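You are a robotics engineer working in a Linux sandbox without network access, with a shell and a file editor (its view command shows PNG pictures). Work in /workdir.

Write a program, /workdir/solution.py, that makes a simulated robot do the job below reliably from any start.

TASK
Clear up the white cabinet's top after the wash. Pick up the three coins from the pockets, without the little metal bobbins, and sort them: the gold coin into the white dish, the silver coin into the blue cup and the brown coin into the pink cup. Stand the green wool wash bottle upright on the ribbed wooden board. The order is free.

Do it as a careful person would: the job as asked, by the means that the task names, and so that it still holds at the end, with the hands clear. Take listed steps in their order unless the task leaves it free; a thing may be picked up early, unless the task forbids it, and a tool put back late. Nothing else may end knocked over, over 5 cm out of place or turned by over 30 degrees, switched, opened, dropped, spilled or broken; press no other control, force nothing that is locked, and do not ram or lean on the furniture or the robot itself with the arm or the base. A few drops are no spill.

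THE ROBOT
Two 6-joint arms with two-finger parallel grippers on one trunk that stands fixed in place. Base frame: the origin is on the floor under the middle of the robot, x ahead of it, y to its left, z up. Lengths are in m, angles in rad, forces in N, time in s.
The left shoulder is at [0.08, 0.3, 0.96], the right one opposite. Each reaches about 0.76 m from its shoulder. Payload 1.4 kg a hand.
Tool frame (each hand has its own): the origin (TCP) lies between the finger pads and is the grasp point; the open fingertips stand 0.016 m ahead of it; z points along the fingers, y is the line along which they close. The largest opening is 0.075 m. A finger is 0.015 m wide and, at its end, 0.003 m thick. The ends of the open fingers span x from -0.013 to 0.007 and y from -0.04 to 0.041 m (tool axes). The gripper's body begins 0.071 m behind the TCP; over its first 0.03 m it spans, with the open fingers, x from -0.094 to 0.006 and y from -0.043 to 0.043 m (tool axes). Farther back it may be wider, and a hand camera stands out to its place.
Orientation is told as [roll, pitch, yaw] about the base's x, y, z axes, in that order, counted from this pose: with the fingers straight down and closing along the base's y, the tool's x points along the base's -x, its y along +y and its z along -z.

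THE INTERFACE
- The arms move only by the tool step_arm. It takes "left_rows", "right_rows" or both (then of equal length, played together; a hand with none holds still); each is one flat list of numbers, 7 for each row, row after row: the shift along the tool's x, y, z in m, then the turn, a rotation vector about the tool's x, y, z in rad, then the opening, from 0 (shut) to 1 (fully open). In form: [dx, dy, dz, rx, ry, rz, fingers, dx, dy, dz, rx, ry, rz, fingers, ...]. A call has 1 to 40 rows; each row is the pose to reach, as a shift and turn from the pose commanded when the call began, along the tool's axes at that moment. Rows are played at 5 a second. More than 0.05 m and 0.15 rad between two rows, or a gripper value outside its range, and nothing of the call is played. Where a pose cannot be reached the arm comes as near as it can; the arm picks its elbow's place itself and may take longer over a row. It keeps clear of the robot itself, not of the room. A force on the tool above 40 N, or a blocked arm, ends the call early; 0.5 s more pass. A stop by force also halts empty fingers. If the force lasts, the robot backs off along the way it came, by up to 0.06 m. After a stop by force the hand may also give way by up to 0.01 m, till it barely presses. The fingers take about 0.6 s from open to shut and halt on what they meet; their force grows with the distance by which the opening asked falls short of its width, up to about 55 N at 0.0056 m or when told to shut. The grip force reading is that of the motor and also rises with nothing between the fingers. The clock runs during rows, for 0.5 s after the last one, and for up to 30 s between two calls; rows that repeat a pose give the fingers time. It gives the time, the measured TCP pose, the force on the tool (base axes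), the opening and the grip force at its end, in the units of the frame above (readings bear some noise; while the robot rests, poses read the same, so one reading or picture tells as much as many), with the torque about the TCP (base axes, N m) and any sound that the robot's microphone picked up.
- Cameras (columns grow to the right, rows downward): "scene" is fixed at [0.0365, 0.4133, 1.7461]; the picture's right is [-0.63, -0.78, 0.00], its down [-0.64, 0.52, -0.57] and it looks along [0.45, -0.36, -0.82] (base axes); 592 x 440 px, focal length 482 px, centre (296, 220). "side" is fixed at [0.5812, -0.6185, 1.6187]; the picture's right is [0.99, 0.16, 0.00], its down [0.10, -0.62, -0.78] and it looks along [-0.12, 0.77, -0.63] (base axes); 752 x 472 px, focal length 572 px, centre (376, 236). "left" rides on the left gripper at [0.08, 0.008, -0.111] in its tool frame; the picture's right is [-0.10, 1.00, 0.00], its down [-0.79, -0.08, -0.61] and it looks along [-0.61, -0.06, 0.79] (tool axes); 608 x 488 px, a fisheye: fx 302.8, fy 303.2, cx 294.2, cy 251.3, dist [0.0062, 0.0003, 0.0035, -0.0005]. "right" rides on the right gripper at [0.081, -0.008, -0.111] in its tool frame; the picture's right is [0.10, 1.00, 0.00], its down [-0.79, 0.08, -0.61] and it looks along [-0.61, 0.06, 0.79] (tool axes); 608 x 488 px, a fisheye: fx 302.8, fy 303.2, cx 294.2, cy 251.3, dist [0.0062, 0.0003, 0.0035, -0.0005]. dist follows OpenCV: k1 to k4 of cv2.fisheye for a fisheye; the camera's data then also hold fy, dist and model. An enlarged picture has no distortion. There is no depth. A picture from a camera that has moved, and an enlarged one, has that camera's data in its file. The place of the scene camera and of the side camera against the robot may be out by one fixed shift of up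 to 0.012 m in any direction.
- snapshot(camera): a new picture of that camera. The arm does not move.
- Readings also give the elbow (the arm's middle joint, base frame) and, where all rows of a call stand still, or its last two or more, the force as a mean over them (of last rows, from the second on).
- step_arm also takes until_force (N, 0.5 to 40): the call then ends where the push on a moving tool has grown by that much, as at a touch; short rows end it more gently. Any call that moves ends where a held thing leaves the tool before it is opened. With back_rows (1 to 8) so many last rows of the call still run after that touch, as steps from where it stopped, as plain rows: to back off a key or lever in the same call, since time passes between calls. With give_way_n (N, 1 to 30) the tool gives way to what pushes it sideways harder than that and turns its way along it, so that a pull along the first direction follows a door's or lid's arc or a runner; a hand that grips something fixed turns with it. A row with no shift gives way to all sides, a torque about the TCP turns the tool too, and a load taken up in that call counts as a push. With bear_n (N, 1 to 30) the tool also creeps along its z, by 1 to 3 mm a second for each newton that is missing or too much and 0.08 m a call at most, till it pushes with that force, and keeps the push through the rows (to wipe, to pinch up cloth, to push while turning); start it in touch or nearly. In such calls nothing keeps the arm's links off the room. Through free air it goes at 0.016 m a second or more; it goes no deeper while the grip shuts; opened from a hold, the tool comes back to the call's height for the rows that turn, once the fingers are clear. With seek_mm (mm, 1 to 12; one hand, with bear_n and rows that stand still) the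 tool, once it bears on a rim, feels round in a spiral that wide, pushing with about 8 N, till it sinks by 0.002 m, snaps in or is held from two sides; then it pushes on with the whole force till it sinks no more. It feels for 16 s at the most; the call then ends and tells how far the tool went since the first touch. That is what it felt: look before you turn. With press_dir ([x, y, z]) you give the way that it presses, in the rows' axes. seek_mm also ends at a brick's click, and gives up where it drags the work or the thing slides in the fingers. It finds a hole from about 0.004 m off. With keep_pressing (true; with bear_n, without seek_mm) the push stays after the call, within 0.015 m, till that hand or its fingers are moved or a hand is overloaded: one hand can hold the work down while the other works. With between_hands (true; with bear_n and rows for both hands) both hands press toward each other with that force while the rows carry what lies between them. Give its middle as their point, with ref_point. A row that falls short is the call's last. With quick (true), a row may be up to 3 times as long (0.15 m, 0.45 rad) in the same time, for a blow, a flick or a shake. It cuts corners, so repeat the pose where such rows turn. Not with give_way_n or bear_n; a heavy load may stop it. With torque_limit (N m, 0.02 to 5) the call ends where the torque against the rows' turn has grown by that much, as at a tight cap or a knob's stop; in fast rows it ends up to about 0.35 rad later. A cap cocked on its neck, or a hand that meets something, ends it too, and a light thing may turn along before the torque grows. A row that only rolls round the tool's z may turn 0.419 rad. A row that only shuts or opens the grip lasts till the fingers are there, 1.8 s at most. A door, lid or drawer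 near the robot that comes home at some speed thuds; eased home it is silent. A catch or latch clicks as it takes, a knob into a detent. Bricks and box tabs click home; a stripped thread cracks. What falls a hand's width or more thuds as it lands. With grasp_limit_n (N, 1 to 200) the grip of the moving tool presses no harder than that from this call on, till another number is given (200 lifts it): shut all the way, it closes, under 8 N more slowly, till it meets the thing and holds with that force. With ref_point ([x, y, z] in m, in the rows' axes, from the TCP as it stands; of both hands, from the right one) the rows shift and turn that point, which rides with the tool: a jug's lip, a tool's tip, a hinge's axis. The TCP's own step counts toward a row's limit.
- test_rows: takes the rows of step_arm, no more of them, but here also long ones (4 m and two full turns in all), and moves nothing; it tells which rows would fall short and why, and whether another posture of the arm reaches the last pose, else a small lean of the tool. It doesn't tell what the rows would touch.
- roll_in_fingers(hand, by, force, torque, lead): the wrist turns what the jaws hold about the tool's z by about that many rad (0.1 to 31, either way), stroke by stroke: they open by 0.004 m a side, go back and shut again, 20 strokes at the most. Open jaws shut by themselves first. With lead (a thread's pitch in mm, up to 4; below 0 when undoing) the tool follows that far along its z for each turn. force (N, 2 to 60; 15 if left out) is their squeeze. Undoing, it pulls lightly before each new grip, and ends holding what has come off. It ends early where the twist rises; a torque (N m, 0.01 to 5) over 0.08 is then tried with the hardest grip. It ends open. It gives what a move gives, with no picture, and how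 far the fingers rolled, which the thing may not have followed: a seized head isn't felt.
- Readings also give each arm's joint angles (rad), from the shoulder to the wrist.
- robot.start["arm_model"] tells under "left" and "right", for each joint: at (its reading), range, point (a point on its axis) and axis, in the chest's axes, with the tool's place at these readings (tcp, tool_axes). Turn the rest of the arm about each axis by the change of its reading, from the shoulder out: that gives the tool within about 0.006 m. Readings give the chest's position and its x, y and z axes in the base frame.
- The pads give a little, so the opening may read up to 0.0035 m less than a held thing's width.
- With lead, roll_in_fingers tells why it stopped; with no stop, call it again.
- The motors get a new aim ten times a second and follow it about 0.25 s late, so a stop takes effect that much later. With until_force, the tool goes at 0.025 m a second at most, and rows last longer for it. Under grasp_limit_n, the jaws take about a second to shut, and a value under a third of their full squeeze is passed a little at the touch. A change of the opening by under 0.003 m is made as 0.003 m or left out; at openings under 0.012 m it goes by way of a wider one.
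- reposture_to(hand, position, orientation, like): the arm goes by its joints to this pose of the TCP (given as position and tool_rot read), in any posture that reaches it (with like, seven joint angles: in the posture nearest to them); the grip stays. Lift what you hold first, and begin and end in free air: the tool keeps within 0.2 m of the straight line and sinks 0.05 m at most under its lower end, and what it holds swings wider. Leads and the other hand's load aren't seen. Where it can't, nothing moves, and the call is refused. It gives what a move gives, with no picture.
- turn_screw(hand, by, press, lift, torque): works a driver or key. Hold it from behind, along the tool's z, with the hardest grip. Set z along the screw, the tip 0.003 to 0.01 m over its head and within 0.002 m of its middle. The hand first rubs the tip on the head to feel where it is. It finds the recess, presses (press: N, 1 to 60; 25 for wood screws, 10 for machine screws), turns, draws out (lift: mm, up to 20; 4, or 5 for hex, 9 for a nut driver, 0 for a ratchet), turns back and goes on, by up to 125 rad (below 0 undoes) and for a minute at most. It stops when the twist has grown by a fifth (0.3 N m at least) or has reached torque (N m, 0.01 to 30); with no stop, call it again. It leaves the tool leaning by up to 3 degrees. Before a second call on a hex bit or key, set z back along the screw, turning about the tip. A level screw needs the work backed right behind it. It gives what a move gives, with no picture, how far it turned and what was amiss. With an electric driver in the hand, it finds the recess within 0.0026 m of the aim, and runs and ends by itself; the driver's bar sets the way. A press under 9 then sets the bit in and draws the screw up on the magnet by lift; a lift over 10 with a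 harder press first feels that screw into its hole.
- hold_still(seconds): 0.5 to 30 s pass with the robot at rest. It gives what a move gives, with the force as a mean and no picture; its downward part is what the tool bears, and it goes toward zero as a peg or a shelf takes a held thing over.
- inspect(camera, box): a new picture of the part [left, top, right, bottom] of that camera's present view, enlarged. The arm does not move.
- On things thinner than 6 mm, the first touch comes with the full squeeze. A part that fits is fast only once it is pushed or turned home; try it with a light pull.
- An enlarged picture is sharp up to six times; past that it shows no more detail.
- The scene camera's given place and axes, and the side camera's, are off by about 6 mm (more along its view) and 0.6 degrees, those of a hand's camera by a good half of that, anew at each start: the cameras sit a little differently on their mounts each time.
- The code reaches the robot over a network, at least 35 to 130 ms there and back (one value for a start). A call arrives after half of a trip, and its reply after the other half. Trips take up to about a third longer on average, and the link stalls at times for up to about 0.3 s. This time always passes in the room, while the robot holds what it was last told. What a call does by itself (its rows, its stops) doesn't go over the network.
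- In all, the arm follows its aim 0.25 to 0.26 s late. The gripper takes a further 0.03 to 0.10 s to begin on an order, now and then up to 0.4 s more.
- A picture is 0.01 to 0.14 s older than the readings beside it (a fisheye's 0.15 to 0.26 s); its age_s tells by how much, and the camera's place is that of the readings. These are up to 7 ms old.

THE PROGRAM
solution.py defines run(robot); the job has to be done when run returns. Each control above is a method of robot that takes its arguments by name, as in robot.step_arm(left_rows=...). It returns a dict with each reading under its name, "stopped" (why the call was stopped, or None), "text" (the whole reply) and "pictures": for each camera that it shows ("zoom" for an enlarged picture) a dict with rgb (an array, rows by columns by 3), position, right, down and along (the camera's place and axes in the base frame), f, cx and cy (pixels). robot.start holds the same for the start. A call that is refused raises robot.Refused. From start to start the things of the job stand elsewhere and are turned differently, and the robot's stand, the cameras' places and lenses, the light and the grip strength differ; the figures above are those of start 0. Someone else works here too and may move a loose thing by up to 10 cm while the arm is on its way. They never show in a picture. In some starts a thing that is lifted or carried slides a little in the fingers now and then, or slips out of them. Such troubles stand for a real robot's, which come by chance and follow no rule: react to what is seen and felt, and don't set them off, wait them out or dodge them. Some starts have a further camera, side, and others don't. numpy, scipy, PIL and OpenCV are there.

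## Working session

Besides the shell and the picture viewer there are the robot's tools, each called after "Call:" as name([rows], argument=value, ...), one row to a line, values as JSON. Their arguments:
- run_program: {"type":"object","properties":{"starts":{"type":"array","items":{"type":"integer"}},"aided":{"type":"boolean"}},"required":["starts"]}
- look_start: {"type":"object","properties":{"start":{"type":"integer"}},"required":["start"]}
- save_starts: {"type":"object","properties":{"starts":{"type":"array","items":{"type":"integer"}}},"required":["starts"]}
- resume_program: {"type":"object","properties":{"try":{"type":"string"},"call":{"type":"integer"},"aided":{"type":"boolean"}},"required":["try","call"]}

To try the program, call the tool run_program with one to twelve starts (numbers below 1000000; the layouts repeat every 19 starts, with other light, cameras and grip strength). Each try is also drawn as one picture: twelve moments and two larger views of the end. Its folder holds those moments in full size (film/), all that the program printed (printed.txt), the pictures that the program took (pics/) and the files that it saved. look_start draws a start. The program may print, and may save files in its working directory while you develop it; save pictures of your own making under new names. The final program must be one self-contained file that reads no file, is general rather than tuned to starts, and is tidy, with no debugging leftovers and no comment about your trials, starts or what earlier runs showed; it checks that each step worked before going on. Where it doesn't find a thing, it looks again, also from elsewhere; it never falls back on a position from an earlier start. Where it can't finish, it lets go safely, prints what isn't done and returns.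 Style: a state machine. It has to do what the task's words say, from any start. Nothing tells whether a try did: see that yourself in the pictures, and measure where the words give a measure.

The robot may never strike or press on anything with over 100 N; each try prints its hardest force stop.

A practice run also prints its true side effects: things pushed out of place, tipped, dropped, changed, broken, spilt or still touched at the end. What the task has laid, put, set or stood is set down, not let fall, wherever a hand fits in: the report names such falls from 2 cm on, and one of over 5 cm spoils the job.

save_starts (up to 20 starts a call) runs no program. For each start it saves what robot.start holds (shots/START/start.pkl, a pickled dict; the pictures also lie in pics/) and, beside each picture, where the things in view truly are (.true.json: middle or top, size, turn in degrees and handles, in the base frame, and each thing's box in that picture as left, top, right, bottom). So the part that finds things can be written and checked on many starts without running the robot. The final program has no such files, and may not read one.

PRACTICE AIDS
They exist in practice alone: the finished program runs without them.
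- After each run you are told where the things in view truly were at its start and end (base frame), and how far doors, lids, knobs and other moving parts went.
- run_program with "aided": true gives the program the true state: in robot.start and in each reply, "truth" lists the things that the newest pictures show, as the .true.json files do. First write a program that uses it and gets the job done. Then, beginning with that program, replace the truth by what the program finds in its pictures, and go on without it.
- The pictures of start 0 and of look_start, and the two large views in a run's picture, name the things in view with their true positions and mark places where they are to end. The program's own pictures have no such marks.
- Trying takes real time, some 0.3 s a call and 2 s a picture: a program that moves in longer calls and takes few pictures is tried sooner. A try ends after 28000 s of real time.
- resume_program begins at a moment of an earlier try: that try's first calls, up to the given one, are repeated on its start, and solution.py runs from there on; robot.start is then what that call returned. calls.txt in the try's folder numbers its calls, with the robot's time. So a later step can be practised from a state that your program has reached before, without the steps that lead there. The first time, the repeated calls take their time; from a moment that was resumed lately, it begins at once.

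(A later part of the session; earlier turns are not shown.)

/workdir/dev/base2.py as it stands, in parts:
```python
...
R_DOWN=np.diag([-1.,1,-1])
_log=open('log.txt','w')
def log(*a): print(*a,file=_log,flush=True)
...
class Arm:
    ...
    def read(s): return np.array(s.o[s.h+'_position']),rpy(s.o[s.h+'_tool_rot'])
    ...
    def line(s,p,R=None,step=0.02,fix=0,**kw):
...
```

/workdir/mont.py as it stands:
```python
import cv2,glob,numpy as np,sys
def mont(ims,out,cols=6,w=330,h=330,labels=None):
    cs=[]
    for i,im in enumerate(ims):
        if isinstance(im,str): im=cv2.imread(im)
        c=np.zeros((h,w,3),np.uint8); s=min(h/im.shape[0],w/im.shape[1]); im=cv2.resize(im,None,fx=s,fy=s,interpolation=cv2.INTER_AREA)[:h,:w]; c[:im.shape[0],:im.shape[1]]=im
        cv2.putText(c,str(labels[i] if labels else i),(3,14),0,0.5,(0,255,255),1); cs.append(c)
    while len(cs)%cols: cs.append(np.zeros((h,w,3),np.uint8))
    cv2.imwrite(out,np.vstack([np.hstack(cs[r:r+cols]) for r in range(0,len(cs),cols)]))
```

View /workdir/m0.png

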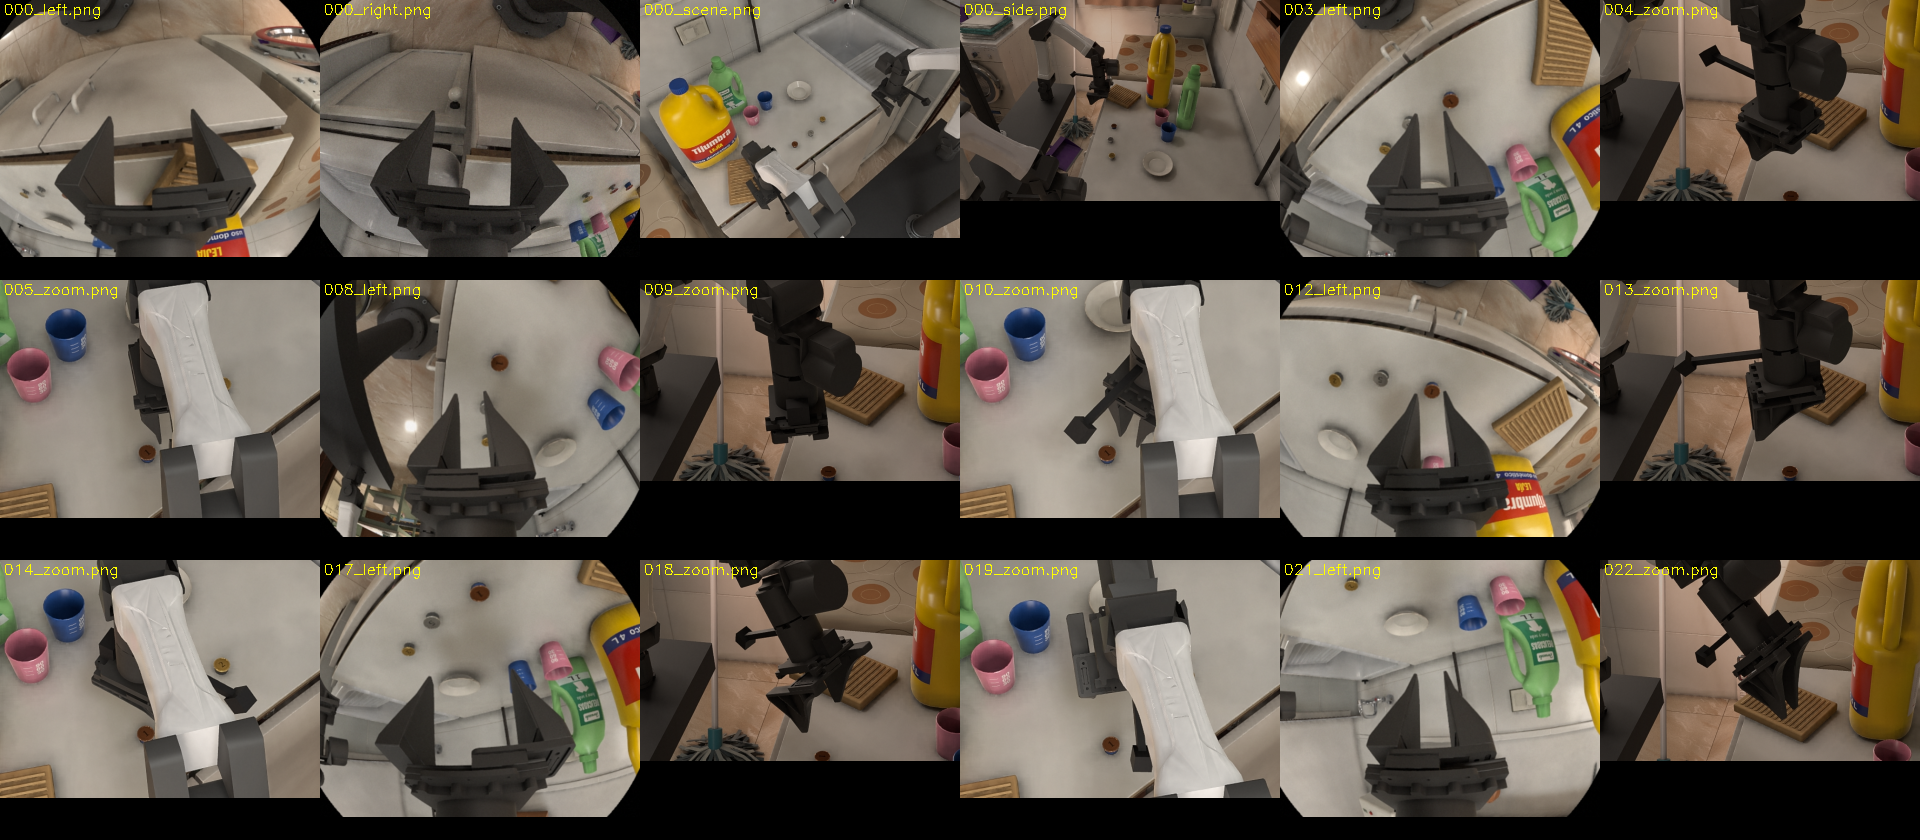

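View /workdir/m1.png

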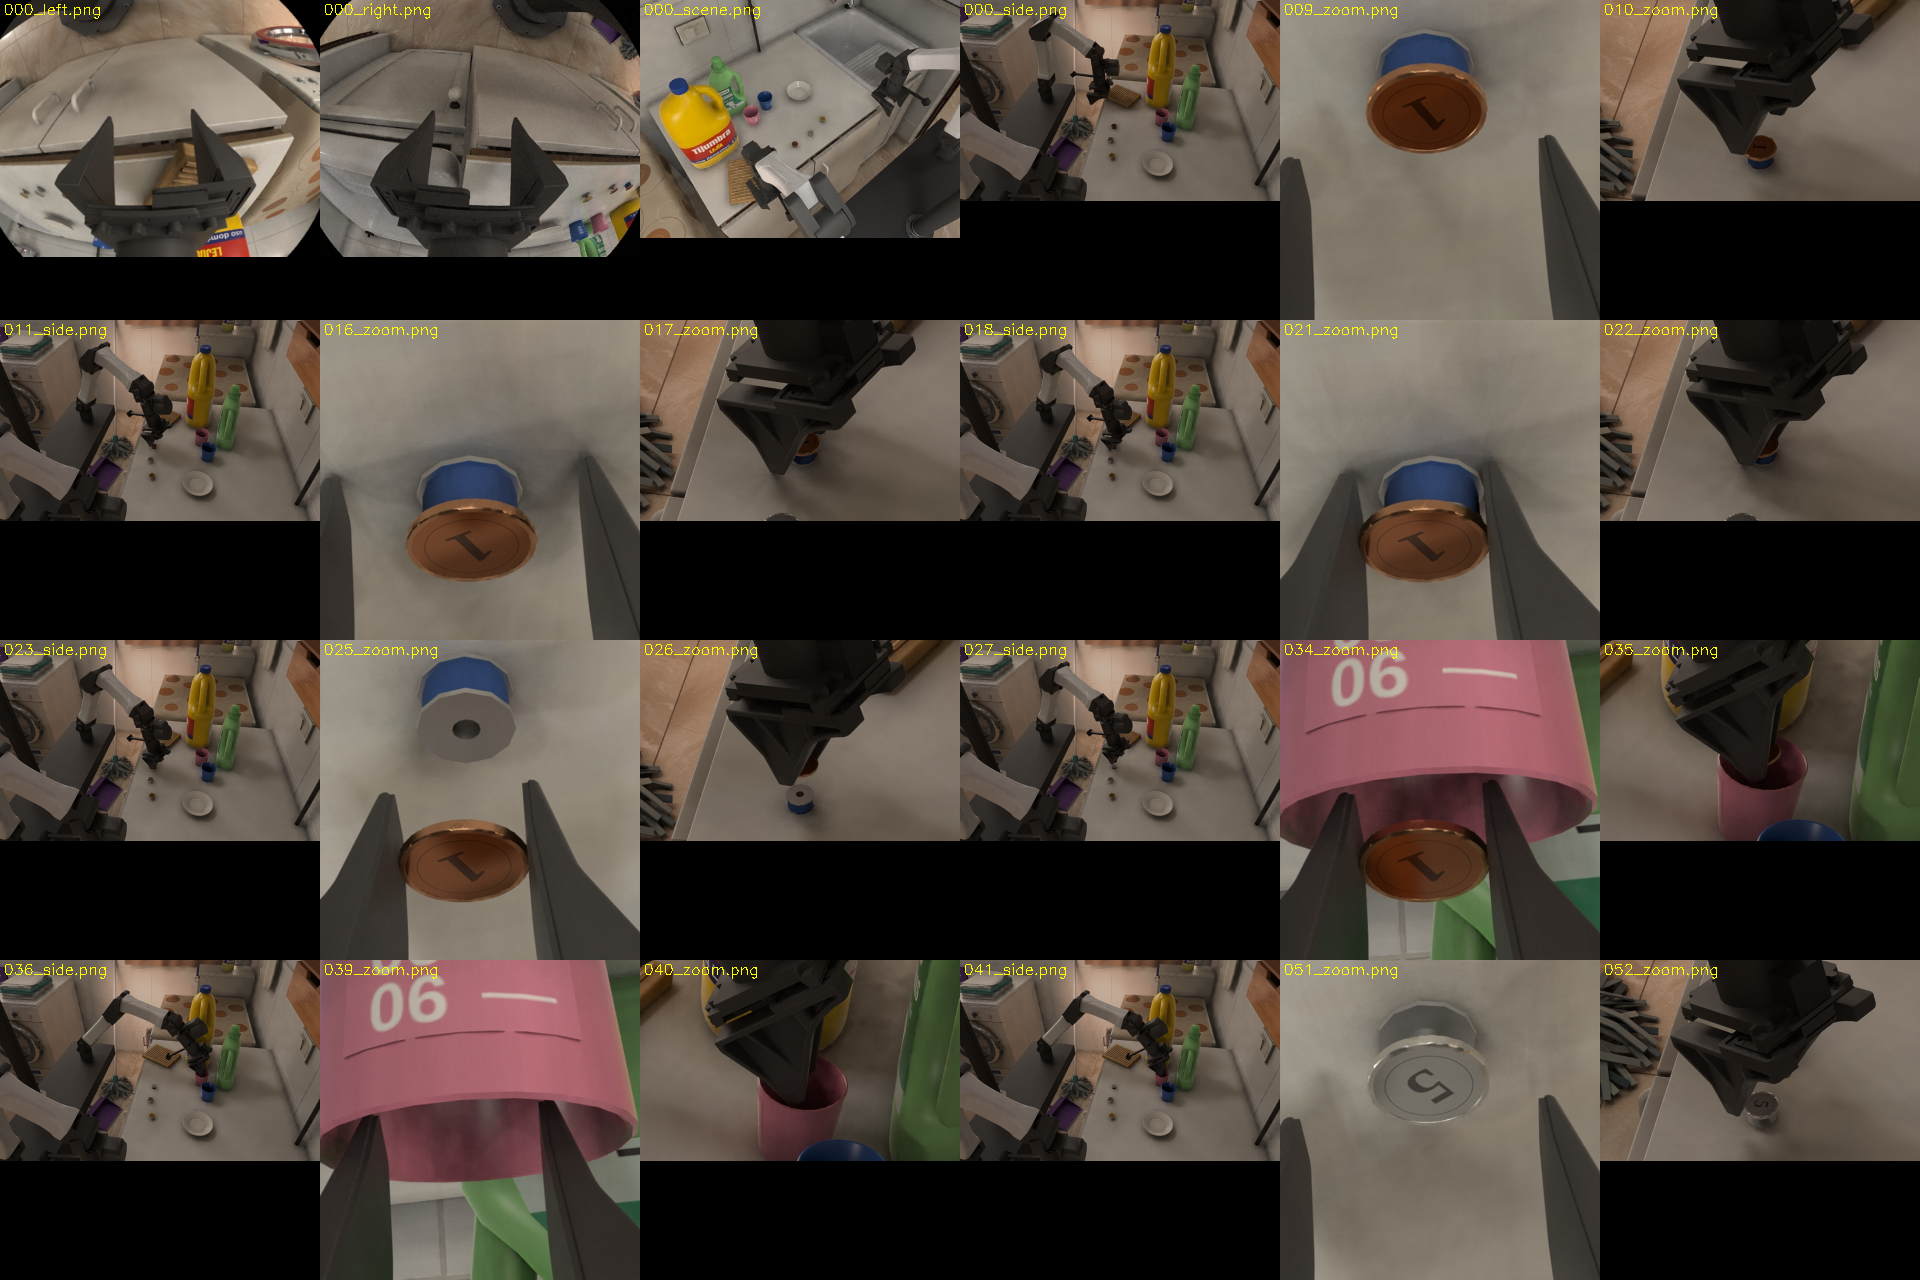

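```bash
mkdir -p /workdir/src && cd /workdir && cat > src/a_geom.py <<'EOF'
"""Sorts three coins into their vessels and stands the wool wash bottle on the board.

A pose is [x, y, z, heading, bank, tilt]: the grasp point in the base frame, and the hand's turn
away from "fingers down" about the vertical, about the heading and about the closing line.
"""
from dataclasses import dataclass
from itertools import permutations, product

import cv2
import numpy as np
from scipy import ndimage
from scipy.optimize import least_squares
from scipy.spatial.transform import Rotation

TABLE = 0.87
UP = np.array([0.0, 0.0, 1.0])


class Trouble(Exception):
    """A step did not work out; the state machine recovers and looks again."""


# ------------------------------------------------------------------------------------ geometry

FINGERS_DOWN = np.diag([-1.0, 1.0, -1.0])


def turn(vector):
    return Rotation.from_rotvec(vector).as_matrix()


def axes_of(pose):
    return Rotation.from_euler("ZXY", np.asarray(pose)[..., 3:] * [1, 1, -1]).as_matrix() @ FINGERS_DOWN


def pose_of(place, axes):
    return np.r_[place, Rotation.from_matrix(axes @ FINGERS_DOWN).as_euler("ZXY") * [1, 1, -1]]


def shifted(pose, by):
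    return pose + np.concatenate([by, np.zeros_like(by)], -1)


def length(vectors):
    return np.linalg.norm(vectors, axis=-1)


def dot(a, b):
    return (a * b).sum(-1)


def circle(count):
    angle = np.arange(count) * 2 * np.pi / count
    return np.c_[np.cos(angle), np.sin(angle), np.zeros(count)]


# ---------------------------------------------------------------------------------- kinematics

UPPER_ARM, FOREARM, ELBOW_OFFSET, WRIST = 0.264, 0.25224, 0.2402, 0.074
WRIST_TO_TCP = np.array([0.044, 0.0, 0.1663])
JOINT_MIN = np.array([-1.7, -1.5, ELBOW_OFFSET + 0.13, -1.52, -1.52, -2.0])
JOINT_MAX = np.array([1.7, 2.0, 3.0, 1.52, 1.52, 2.0])
STIFFNESS = np.array([80.0, 80.0, 80.0, 10.0, 10.0, 10.0])  # N m / rad
DEAD_BAND = np.array([4.0, 13.0, 12.0, 8.0, 5.0, 5.0]) / 1000  # rad lost to friction


def forward(base, q):
    """The tool's place and axes, and the links' points, for joint angles q (..., 6)."""
    q = np.moveaxis(q, -1, 0)[..., None]
    out = np.cos(q[0]) * [1, 0, 0] + np.sin(q[0]) * [0, 1, 0]
    side = np.cross(UP, out)

    def leaning(angle):
        return out * np.sin(angle) + UP * np.cos(angle)

    shoulder = base + 0.02 * out
    elbow = shoulder + UPPER_ARM * leaning(q[1])
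    forearm_end = elbow + FOREARM * leaning(q[1] + q[2] - ELBOW_OFFSET)
    ahead = leaning(q[1] + q[2] + q[3])
    above = np.cross(ahead, side)
    wrist = forearm_end + WRIST * ahead
    across = side * np.cos(q[4]) - ahead * np.sin(q[4])
    axes = np.stack([across * np.sin(q[5]) - above * np.cos(q[5]),
                     across * np.cos(q[5]) + above * np.sin(q[5]),
                     ahead * np.cos(q[4]) + side * np.sin(q[4])], -1)
    links = [a + (b - a) * t for a, b in ((shoulder, elbow), (elbow, forearm_end)) for t in (0.25, 0.5, 0.75, 1)]
    return wrist + axes @ WRIST_TO_TCP, axes, np.stack(links + [wrist + 0.05 * above], -2)


def inverse(base, place, axes):
    """Joint angles (elbow up) for tool poses; out of reach, the elbow comes out straight."""
    wrist = place - axes @ WRIST_TO_TCP - base
    q1 = np.arctan2(wrist[..., 1], wrist[..., 0])
    out = np.stack([np.cos(q1), np.sin(q1), 0 * q1], -1)
    side = np.cross(UP, out)
    x, z = axes[..., 0], axes[..., 2]
    pitch, q5 = np.arctan2(z[..., 2], dot(z, out)), np.arcsin(np.clip(dot(z, side), -1, 1))
    ahead = out * np.cos(pitch)[..., None] + UP * np.sin(pitch)[..., None]
    across = side * np.cos(q5)[..., None] - ahead * np.sin(q5)[..., None]
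    q6 = np.arctan2(dot(x, across), -dot(x, np.cross(ahead, side)))
    reach, rise = dot(wrist, out) - 0.02 - WRIST * np.cos(pitch), wrist[..., 2] - WRIST * np.sin(pitch)
    bend = np.arccos(np.clip((reach**2 + rise**2 - UPPER_ARM**2 - FOREARM**2) / (2 * UPPER_ARM * FOREARM), -1, 1))
    q2 = np.arctan2(reach, rise) - np.arctan2(FOREARM * np.sin(bend), UPPER_ARM + FOREARM * np.cos(bend))
    q3 = bend + ELBOW_OFFSET
    return np.stack([q1, q2, q3, np.pi / 2 - pitch - q2 - q3, q5, q6], -1)


EOF
cat > dev/t1.py <<'EOF'
exec(open('src/a_geom.py').read())
np.set_printoptions(suppress=True,precision=3,linewidth=200)
base=np.array([0.06,0.3,0.96])
rng=np.random.default_rng(0)
q=rng.uniform(JOINT_MIN,JOINT_MAX,(5,6))*[0.5,0.3,1,0.3,1,1]
p,R,L=forward(base,q); print(inverse(base,p,R)-q)
ns={}; src=open('dev/base2.py').read().replace("open('log.txt','w')","None"); exec(src,ns)
p2,R2=ns['fk'](q,0.3); print(abs(p2-p).max(),abs(R2-R).max())
s=np.array([0.4,0.2,1.0,0.3,0,0.7]); print(abs(axes_of(s)-ns['tool'](0.3,0.7)).max(), pose_of(s[:3],axes_of(s)))
for s in ([0.33,0.2,1.15,-0.4,0,0.6],[0.33,0.2,1.2,-0.4,0,0.7],[0.3,0.22,1.22,-0.4,0,0.8],[0.27,0.22,1.22,-0.4,0,0.8],[0.36,0.18,1.25,-0.4,0,0.8],[0.36,0.18,1.2,-0.4,0,0.65],[0.3,0.2,1.15,-0.4,0,0.6],[0.25,0.22,1.15,-0.4,0,0.65],[0.25,0.22,1.25,-0.4,0,0.9],[0.4,0.2,1.3,-0.3,0,0.9]):
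    s=np.array(s); R=axes_of(s); print(s,inverse(base,s[:3],R),'cam',s[:3]+R@[0.08,0.008,-0.111])
EOF
python dev/t1.py
```

```text
[[-3.142  0.016  0.015  0.229 -1.905 -3.142]
 [ 0.    -0.    -0.     0.     0.     0.   ]
 [-0.    -0.     0.    -0.     0.     0.   ]
 [-0.     0.    -0.     0.     0.     0.   ]
 [-0.     0.     0.    -0.     0.    -0.   ]]
1.1102230246251565e-16 2.7755575615628914e-16
2.220446049250313e-16 [0.4 0.2 1.  0.3 0.  0.7]
[ 0.33  0.2   1.15 -0.4   0.    0.6 ] [-0.3434 -0.1259  1.2937  1.3746 -0.032   0.0467] cam [0.2146 0.2575 1.1964]
[ 0.33  0.2   1.2  -0.4   0.    0.7 ] [-0.3392 -0.0765  1.0408  1.4782 -0.0392  0.0465] cam [0.2109 0.259  1.2334]
[ 0.3   0.22  1.22 -0.4   0.    0.8 ] [-0.2797 -0.2266  1.1094  1.4624 -0.0862  0.084 ] cam [0.1784 0.2801 1.2399]
[ 0.27  0.22  1.22 -0.4   0.    0.8 ] [-0.3405 -0.3089  1.1537  1.4977 -0.0426  0.0415] cam [0.1484 0.2801 1.2399]
[ 0.36  0.18  1.25 -0.4   0.    0.8 ] [-0.3731  0.2496  0.3819  1.7103 -0.0193  0.0187] cam [0.2384 0.2401 1.2699]
[ 0.36  0.18  1.2  -0.4   0.    0.65] [-0.3755  0.1297  0.7904  1.5716 -0.0148  0.0195] cam [0.2426 0.2383 1.24  ]
[ 0.3   0.2   1.15 -0.4   0.    0.6 ] [-0.3933 -0.2211  1.3673  1.3954 -0.0038  0.0055] cam [0.1846 0.2575 1.1964]
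[ 0.25  0.22  1.15 -0.4   0.    0.65] [-0.3978 -0.437   1.5152  1.4134 -0.0013  0.0017] cam [0.1326 0.2783 1.19  ]
[ 0.25  0.22  1.25 -0.4   0.    0.9 ] [-0.397  -0.3419  1.0501  1.5334 -0.0023  0.0018] cam [0.1272 0.2806 1.2563]
[ 0.4  0.2  1.3 -0.3  0.   0.9] [-0.2803  0.3199  0.2402  1.6816 -0.0154  0.0122] cam [0.2718 0.248  1.3063]
```

```bash
cd /workdir && cat > dev/c1.py <<'EOF'
import pickle
_log=open('log.txt','w')
def log(*a): print(*a,file=_log,flush=True)
np.set_printoptions(suppress=True,precision=4,linewidth=200)
def proj(c,p):
    d=np.atleast_2d(p)-c['position']; x=d@c['right']; y=d@c['down']; z=d@c['along']
    if c.get('model')=='fisheye':
        r=np.hypot(x,y)+1e-12; td=np.arctan2(r,z)
        return np.c_[c['cx']+c['f']*td*x/r,c['cy']+c['fy']*td*y/r]
    return np.c_[c['cx']+c['f']*x/z,c['cy']+c['f']*y/z]
class S:
    def __init__(s,robot):
        s.r=robot; s.o=robot.start; s.aim={h:s.read(h) for h in('left','right')}; s.data=[]
    def read(s,h): return np.array(s.o[h+'_position']),Rotation.from_euler('xyz',s.o[h+'_tool_rot']).as_matrix()@FINGERS_DOWN
    def both(s,goal,n,g=1.):
        kw={}
        for h,sg in(('left',1),('right',-1)):
            p,R=s.aim[h]; a=pose_of(p,R); b=np.array(goal)*[1,sg,1,sg,sg,1]
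            t=(1-np.cos(np.pi*np.r_[np.arange(1,n+1),n]/n))/2; P=a+(b-a)*t[:,None]; Rs=axes_of(P)
            kw[h+'_rows']=np.c_[(P[:,:3]-p)@R,Rotation.from_matrix(R.T@Rs).as_rotvec(),np.full(len(P),g)].ravel().tolist(); s.aim[h]=(P[-1,:3],Rs[-1])
        s.o=s.r.step_arm(**kw); log(goal,s.o['stopped'],'reach' in s.o['text'],s.o['left_position'],s.o['right_position'])
    def keep(s,tag,cam,o,key):
        c=o['pictures'][key]; s.data.append(dict(tag=tag,cam=cam,pic=c,truth=o.get('truth'),read={k:v for k,v in s.o.items() if k not in('pictures','truth','arm_model')})); return c
    def snap(s,tag,cam): return s.keep(tag,cam,s.r.snapshot(camera=cam),cam)
    def zoom(s,tag,cam,c,P,pad=0):
        uv=proj(c,P); H,W=c['rgb'].shape[:2]; lo=np.maximum(uv.min(0)-pad,0); hi=np.minimum(uv.max(0)+pad,[W,H])
        return s.keep(tag,cam,s.r.inspect(camera=cam,box=[int(x) for x in(*lo,*hi)]),'zoom')
def run(robot):
    s=S(robot); st=robot.start['pictures']; fixed=[c for c in('scene','side') if c in st]
    coins=np.array([t['centre'] for t in robot.start['truth'] if t['name']=='coin'])
    s.both([0.3,0.3,0.98,0,0,0.1],6)
    s.both([0.31,0.2,1.18,-0.4,0,0.66],12)
    for h in('left','right'):
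        c=s.snap('A',h); s.zoom('Acoins',h,c,coins,45)
        s.keep('Atips',h,robot.inspect(camera=h,box=[184,110,404,330]),'zoom')
    for f in fixed:
        c=s.snap('A',f); s.zoom('Acoins',f,c,coins,35)
    s.both([0.24,0.36,1.16,-0.55,0,0.7],12)
    for h in('left','right'): s.snap('B',h)
    for f in fixed:
        c=s.snap('B',f); s.zoom('Btable',f,c,np.array(list(product([0.33,0.88],[-0.38,0.56],[0.87]))))
    for d in s.data: d['pic']['rgb']=cv2.imencode('.png',d['pic']['rgb'])[1]
    pickle.dump(s.data,open('survey.pkl','wb'))
EOF
cat src/a_geom.py dev/c1.py > solution.py
```

```text
(no output)
```

Call:
run_program(starts=[38,39,40], aided=true)

```text
start 38: the program ran to its end; ended at 9 s after 19 calls; force stops 0; side effects: none; picture: runs/014_start38/film.png
truly, at the start (base frame, m): coin middle [0.46, -0.035, 0.883], turned -90.0 degrees; trinket dish middle [0.633, -0.052, 0.882], turned -148.0 degrees; coin middle [0.44, 0.045, 0.883], turned -90.0 degrees; dosing cup middle [0.668, 0.099, 0.901], turned -83.0 degrees; coin middle [0.44, 0.125, 0.883], turned -90.0 degrees; dosing cup middle [0.64, 0.184, 0.901], turned -104.0 degrees; wool wash bottle middle [0.743, 0.211, 0.993], turned 85.0 degrees; stain board middle [0.44, 0.345, 0.879], turned -117.0 degrees; bobbin middle [0.44, 0.125, 0.876], turned -90.0 degrees; steel bobbin middle [0.44, 0.045, 0.876], turned -90.0 degrees; steel bobbin middle [0.46, -0.035, 0.876], turned -90.0 degrees; washer cancel button middle [0.33, 0.614, 0.75], slid to -0.0 (shut 0.0, open 0.004); bleach jug middle [0.62, 0.369, 1.053], turned -90.0 degrees; washer start button middle [0.33, 0.662, 0.75], slid to -0.0 (shut 0.0, open 0.004); butane regulator middle [0.587, 0.295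, 0.609], turned to 0.0 degrees (shut 90.0, open 0.0); limescale remover bottle middle [0.448, -0.146, 0.555], turned -94.0 degrees
truly, at the end (base frame, m): coin middle [0.46, -0.035, 0.883], turned -90.0 degrees; trinket dish middle [0.633, -0.052, 0.882], turned -148.0 degrees; coin middle [0.44, 0.045, 0.883], turned -90.0 degrees; dosing cup middle [0.668, 0.099, 0.901], turned -83.0 degrees; coin middle [0.44, 0.125, 0.883], turned -90.0 degrees; dosing cup middle [0.64, 0.184, 0.901], turned -104.0 degrees; wool wash bottle middle [0.743, 0.211, 0.993], turned 85.0 degrees; stain board middle [0.44, 0.345, 0.879], turned -117.0 degrees; bleach jug cap middle [0.62, 0.37, 1.227], turned -90.0 degrees; bobbin middle [0.44, 0.125, 0.876], turned -90.0 degrees; bleach jug middle [0.62, 0.369, 1.053], turned -90.0 degrees; steel bobbin middle [0.44, 0.045, 0.876], turned -90.0 degrees; steel bobbin middle [0.46, -0.035, 0.876], turned -90.0 degrees
truly, parts that move: washer cancel button slides from 0 (shut) to 4 (open) mm: -0 at the start, -0 to -0 on the way, -0 at the end; washer start button slides from 0 (shut) to 4 (open) mm: -0 at the start, -0 to -0 on the way, -0 at the end; butane regulator turns from 90 (shut) to 0 (open) degrees: 0 at the start, 0 to 0 on the way, 0 at the end

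start 39: the program ran to its end; ended at 10 s after 19 calls; force stops 0; side effects: none; picture: runs/014_start39/film.png
truly, at the start (base frame, m): coin middle [0.46, -0.115, 0.883], turned -90.0 degrees; trinket dish middle [0.504, -0.23, 0.882], turned 19.0 degrees; coin middle [0.44, -0.035, 0.883], turned -90.0 degrees; dosing cup middle [0.512, 0.019, 0.901], turned 74.0 degrees; coin middle [0.44, 0.045, 0.883], turned -90.0 degrees; dosing cup middle [0.454, 0.103, 0.901], turned 91.0 degrees; wool wash bottle middle [0.805, 0.112, 0.993], turned -175.0 degrees; stain board middle [0.455, 0.299, 0.879], turned -173.0 degrees; steel bobbin middle [0.46, -0.115, 0.876], turned -90.0 degrees; bobbin middle [0.44, 0.045, 0.876], turned -90.0 degrees; steel bobbin middle [0.44, -0.035, 0.876], turned -90.0 degrees; washer cancel button middle [0.33, 0.614, 0.75], slid to -0.0 (shut 0.0, open 0.004); bleach jug middle [0.62, 0.369, 1.053], turned -90.0 degrees; washer start button middle [0.33, 0.662, 0.75], slid to -0.0 (shut 0.0, open 0.004); butane regulator middle [0.587, 0.295, 0.609], turned to 0.0 degrees (shut 90.0, open 0.0); limescale remover bottle middle [0.448, -0.146, 0.555], turned -94.0 degrees
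truly, at the end (base frame, m): coin middle [0.46, -0.115, 0.883], turned -90.0 degrees; trinket dish middle [0.504, -0.23, 0.882], turned 19.0 degrees; coin middle [0.44, -0.035, 0.883], turned -90.0 degrees; dosing cup middle [0.512, 0.019, 0.901], turned 74.0 degrees; coin middle [0.44, 0.045, 0.883], turned -90.0 degrees; dosing cup middle [0.454, 0.103, 0.901], turned 91.0 degrees; wool wash bottle middle [0.805, 0.112, 0.993], turned -175.0 degrees; stain board middle [0.455, 0.299, 0.879], turned -173.0 degrees; bleach jug cap middle [0.62, 0.37, 1.227], turned -90.0 degrees; bleach jug middle [0.62, 0.369, 1.053], turned -90.0 degrees; steel bobbin middle [0.46, -0.115, 0.876], turned -90.0 degrees; bobbin middle [0.44, 0.045, 0.876], turned -90.0 degrees; steel bobbin middle [0.44, -0.035, 0.876], turned -90.0 degrees
truly, parts that move: washer cancel button slides from 0 (shut) to 4 (open) mm: -0 at the start, -0 to -0 on the way, -0 at the end; washer start button slides from 0 (shut) to 4 (open) mm: -0 at the start, -0 to -0 on the way, -0 at the end; butane regulator turns from 90 (shut) to 0 (open) degrees: 0 at the start, 0 to 0 on the way, 0 at the end

start 40: the program ran to its end; ended at 8 s after 19 calls; force stops 0; side effects: none; picture: runs/014_start40/film.png
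truly, at the start (base frame, m): coin middle [0.523, -0.1, 0.883], turned -90.0 degrees; trinket dish middle [0.626, -0.121, 0.882], turned -101.0 degrees; coin middle [0.503, -0.02, 0.883], turned -90.0 degrees; dosing cup middle [0.703, -0.003, 0.901], turned -22.0 degrees; coin middle [0.503, 0.06, 0.883], turned -90.0 degrees; dosing cup middle [0.603, 0.11, 0.901], turned -90.0 degrees; wool wash bottle middle [0.76, 0.239, 0.993], turned 140.0 degrees; stain board middle [0.588, 0.243, 0.879], turned -103.0 degrees; steel bobbin middle [0.523, -0.1, 0.876], turned -90.0 degrees; bobbin middle [0.503, 0.06, 0.876], turned -90.0 degrees; steel bobbin middle [0.503, -0.02, 0.876], turned -90.0 degrees; bleach jug middle [0.72, 0.469, 1.053], turned -90.0 degrees; butane regulator middle [0.687, 0.395, 0.609], turned to 0.0 degrees (shut 90.0, open 0.0); washer cancel button middle [0.43, 0.714, 0.75], slid to -0.0 (shut 0.0, open 0.004); wool wash bottle cap middle [0.757, 0.242, 1.128], turned 140.0 degrees; vinegar bottle middle [0.641, 0.149, 0.575], turned -88.0 degrees
truly, at the end (base frame, m): coin middle [0.523, -0.1, 0.883], turned -90.0 degrees; trinket dish middle [0.626, -0.121, 0.882], turned -101.0 degrees; coin middle [0.503, -0.02, 0.883], turned -90.0 degrees; dosing cup middle [0.703, -0.003, 0.901], turned -22.0 degrees; coin middle [0.503, 0.06, 0.883], turned -90.0 degrees; dosing cup middle [0.603, 0.11, 0.901], turned -90.0 degrees; wool wash bottle middle [0.76, 0.239, 0.993], turned 140.0 degrees; stain board middle [0.588, 0.243, 0.879], turned -103.0 degrees; steel bobbin middle [0.523, -0.1, 0.876], turned -90.0 degrees; bobbin middle [0.503, 0.06, 0.876], turned -90.0 degrees
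truly, parts that move: butane regulator turns from 90 (shut) to 0 (open) degrees: 0 at the start, 0 to 0 on the way, 0 at the end; washer cancel button slides from 0 (shut) to 4 (open) mm: -0 at the start, -0 to -0 on the way, -0 at the end
```

```bash
cd /workdir; ls runs; cat runs/*start38/log.txt; ls runs/*start38 runs/*start38/pics | head -70; df -h . | tail -1
```

```text
002_start0
003_start0
004_start0
005_start0
006_start0
007_start0
008_start0
009_start0
010_start0
011_start0
012_start0
014_start38
014_start39
014_start40
[0.3, 0.3, 0.98, 0, 0, 0.1] None False [0.2999, 0.3013, 0.9766] [0.2984, -0.3008, 0.976]
[0.31, 0.2, 1.18, -0.4, 0, 0.66] None False [0.3105, 0.2009, 1.1792] [0.3081, -0.1998, 1.178]
[0.24, 0.36, 1.16, -0.55, 0, 0.7] None True [0.2723, 0.2924, 1.1668] [0.2739, -0.2916, 1.1684]
runs/014_start38:
calls.txt
film
film.png
log.txt
pics
printed.txt
solution.py
survey.pkl

runs/014_start38/pics:
000_left.json
000_left.png
000_right.json
000_right.png
000_scene.json
000_scene.png
000_side.json
000_side.png
004_left.json
004_left.png
005_zoom.json
005_zoom.png
006_zoom.json
006_zoom.png
007_right.json
007_right.png
008_zoom.json
008_zoom.png
009_zoom.json
009_zoom.png
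010_scene.json
010_scene.png
011_zoom.json
011_zoom.png
012_side.json
012_side.png
013_zoom.json
013_zoom.png
015_left.json
015_left.png
016_right.json
016_right.png
017_scene.json
017_scene.png
018_zoom.json
018_zoom.png
019_side.json
019_side.png
020_zoom.json
020_zoom.png
/dev/vda        252G  1.8G   80G   3% /
```

```bash
cd /workdir && python -c "
from mont import mont
import glob
f=[x for s in (38,39,40) for x in sorted(glob.glob(f'runs/014_start{s}/pics/*.png'))[4:14]]
mont(f,'m0.png',5,400,330,[x.split('/')[-1] for x in f])
"
```

```text
(no output)
```

View /workdir/m0.png

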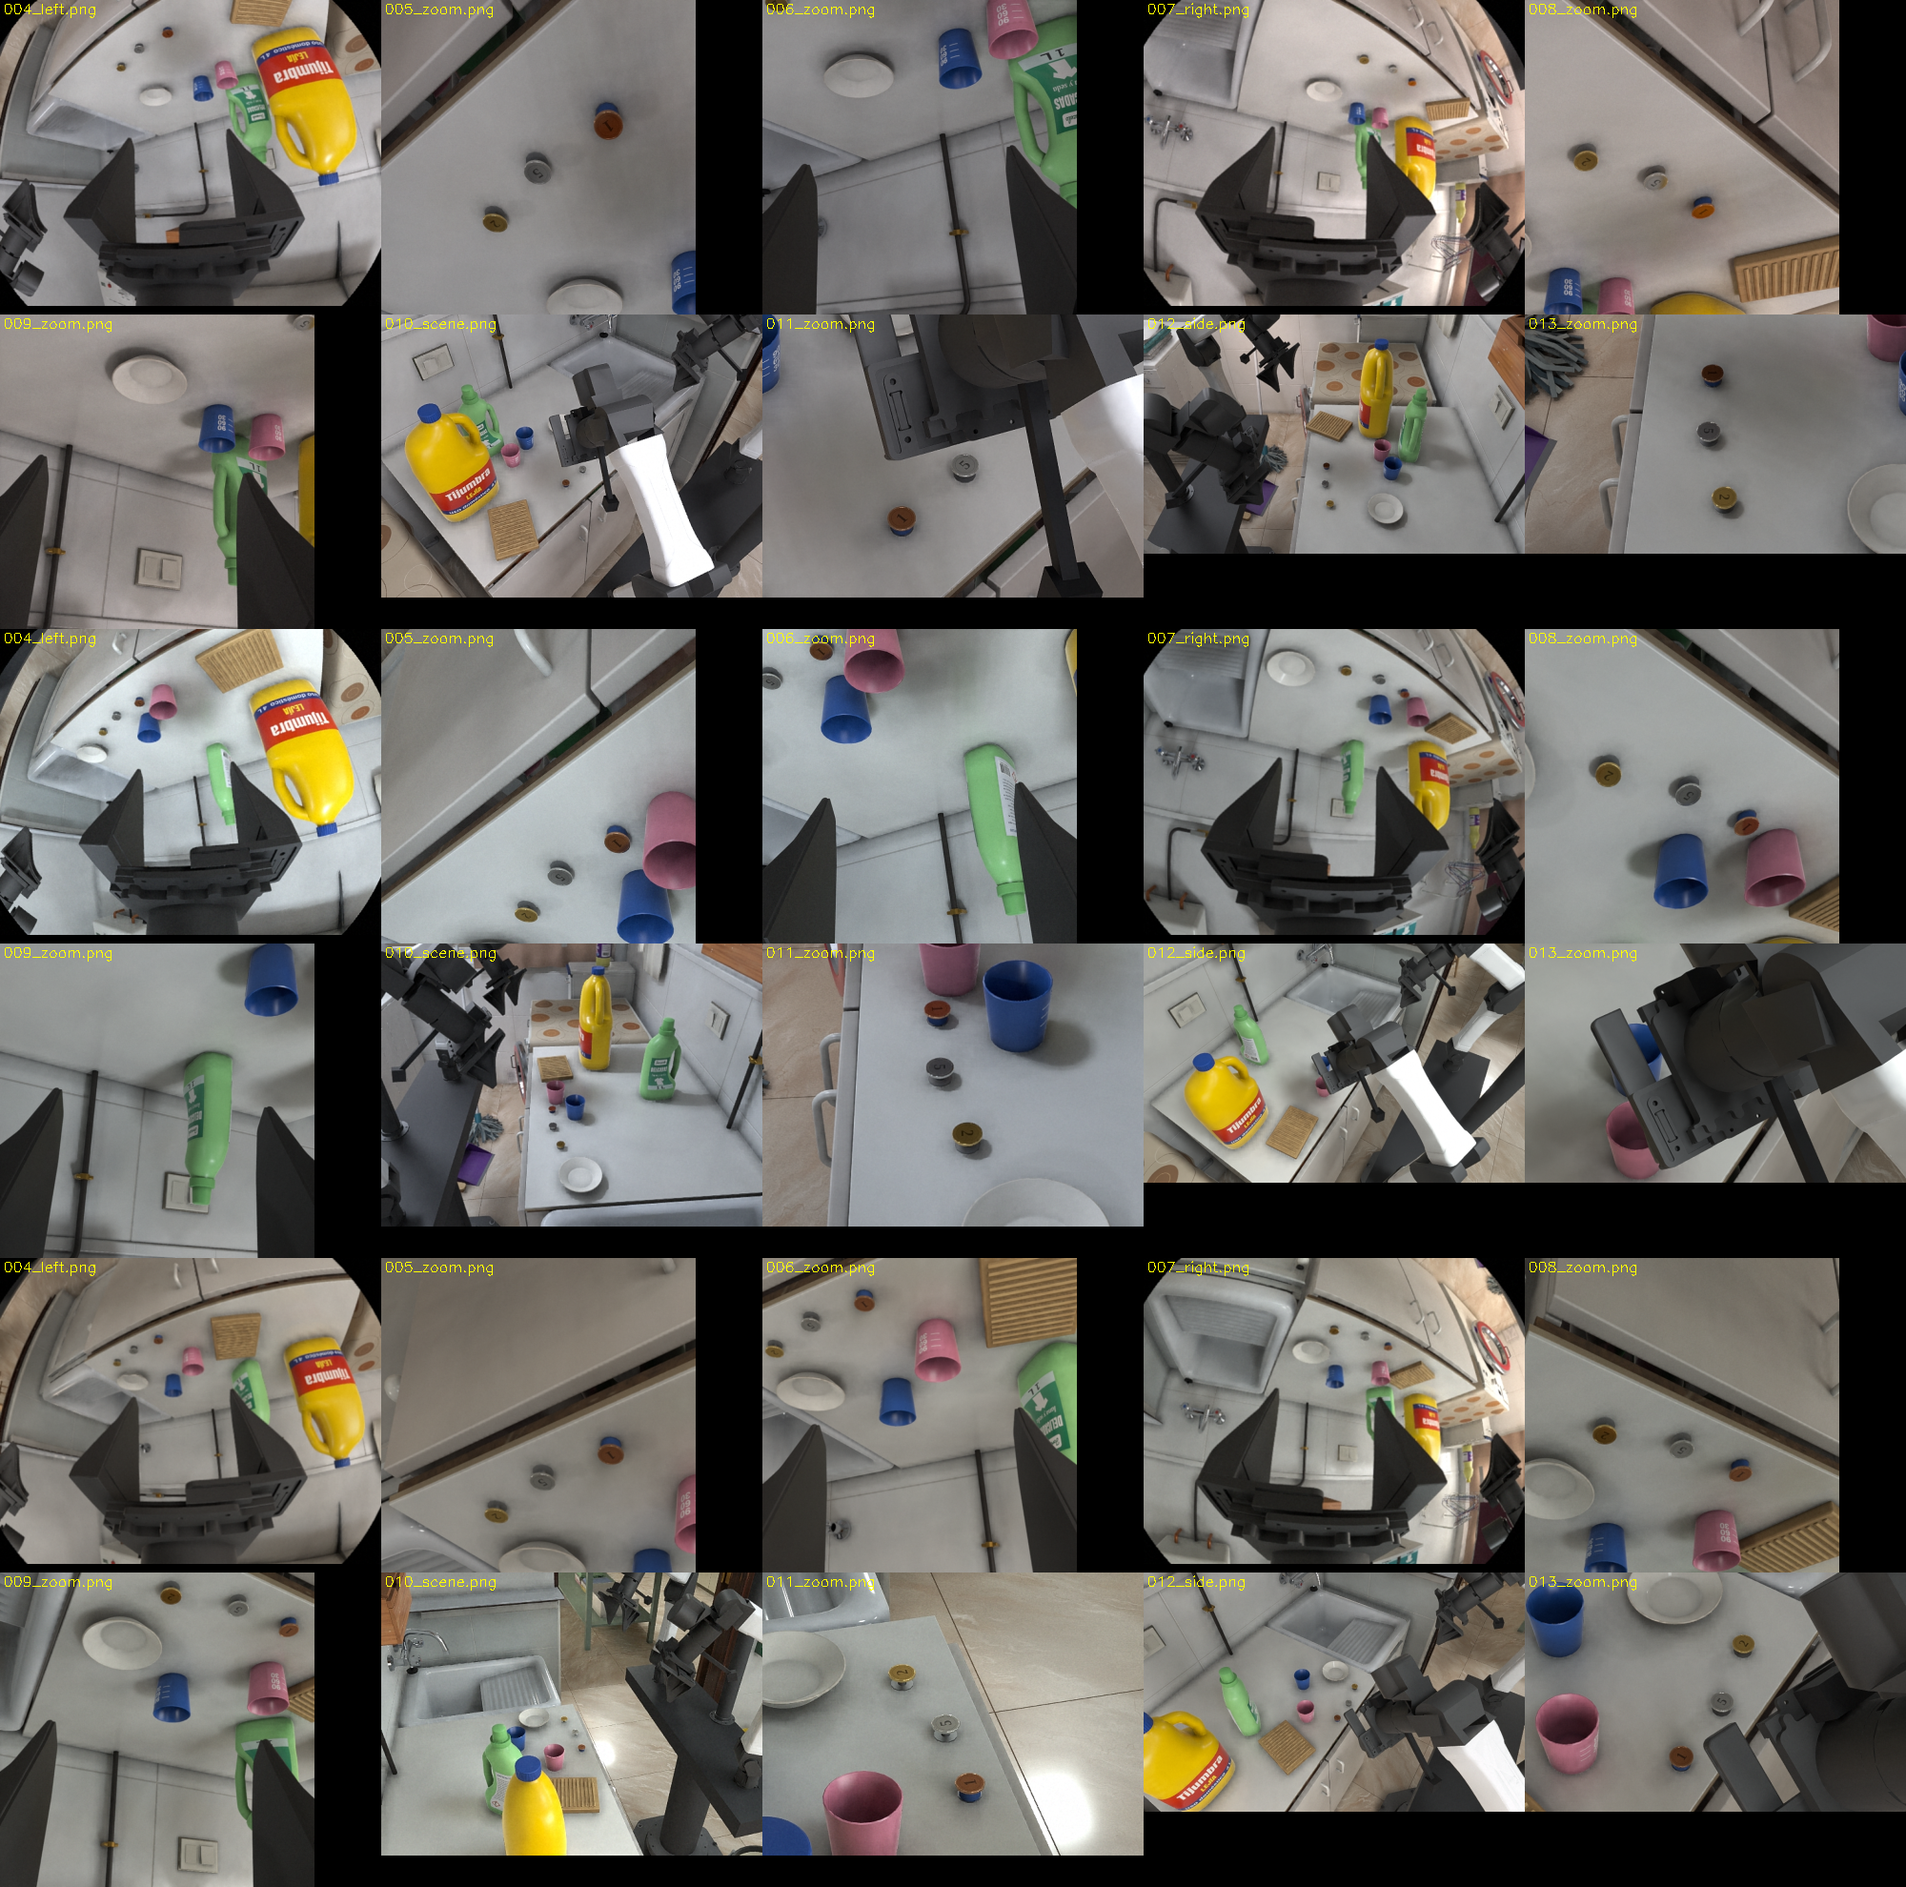

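```bash
cd /workdir && ls runs/005_start0/pics | grep zoom.png | tr '\n' ' '; python -c "
from mont import mont
import glob,cv2
f=[x for x in sorted(glob.glob('runs/005_start0/pics/*zoom.png')) if cv2.imread(x).shape[0]==608]
print([x[-12:-9] for x in f])
g=[f[i] for i in (0,6,7,12,13,14) if i<len(f)]
mont(g,'m0.png',3,608,608,[x.split('/')[-1] for x in g])
"
```

```text
009_zoom.png 010_zoom.png 016_zoom.png 017_zoom.png 021_zoom.png 022_zoom.png 025_zoom.png 026_zoom.png 034_zoom.png 035_zoom.png 039_zoom.png 040_zoom.png 051_zoom.png 052_zoom.png 055_zoom.png 056_zoom.png 060_zoom.png 061_zoom.png 064_zoom.png 065_zoom.png 073_zoom.png 074_zoom.png 078_zoom.png 079_zoom.png ['009', '016', '021', '025', '034', '039', '051', '055', '060', '064', '073', '078']
```

View /workdir/m0.png

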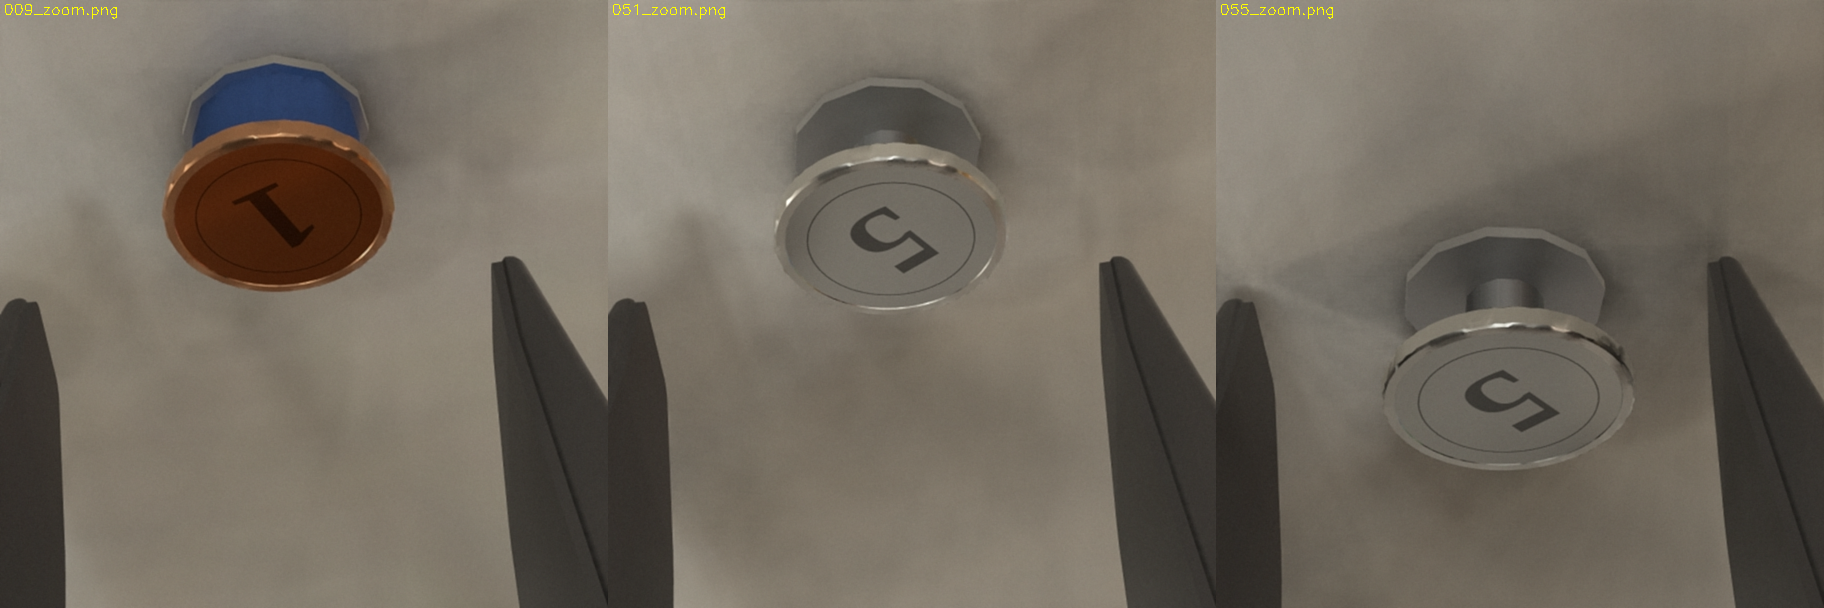

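```bash
cd /workdir && python - <<'EOF'
s=open('dev/c1.py').read()
i=s.index('def run(robot)')
s=s[:i]+'''def run(robot):
    s=S(robot); st=robot.start['pictures']; fixed=[c for c in('scene','side') if c in st]
    coins=np.array([t['centre'] for t in robot.start['truth'] if t['name']=='coin'])
    for f in fixed: s.keep('0',f,robot.start,f)
    s.both([0.3,0.3,0.98,0,0,0.1],6)
    s.both([0.27,0.24,1.14,-0.3,0,0.62],12)
    for h in('left','right'):
        c=s.snap('A',h); s.zoom('Acoins',h,c,coins,45)
    for f in fixed: s.snap('A',f)
    s.both([0.32,0.14,1.19,-0.2,0,0.72],8)
    for h in('left','right'): s.snap('B',h)
    for d in s.data: d['pic']=dict(d['pic'],rgb=cv2.imencode('.png',d['pic']['rgb'])[1])
    pickle.dump(s.data,open('survey.pkl','wb'))
'''
open('dev/c1.py','w').write(s)
EOF
cat src/a_geom.py dev/c1.py > solution.py
```

```text
(no output)
```

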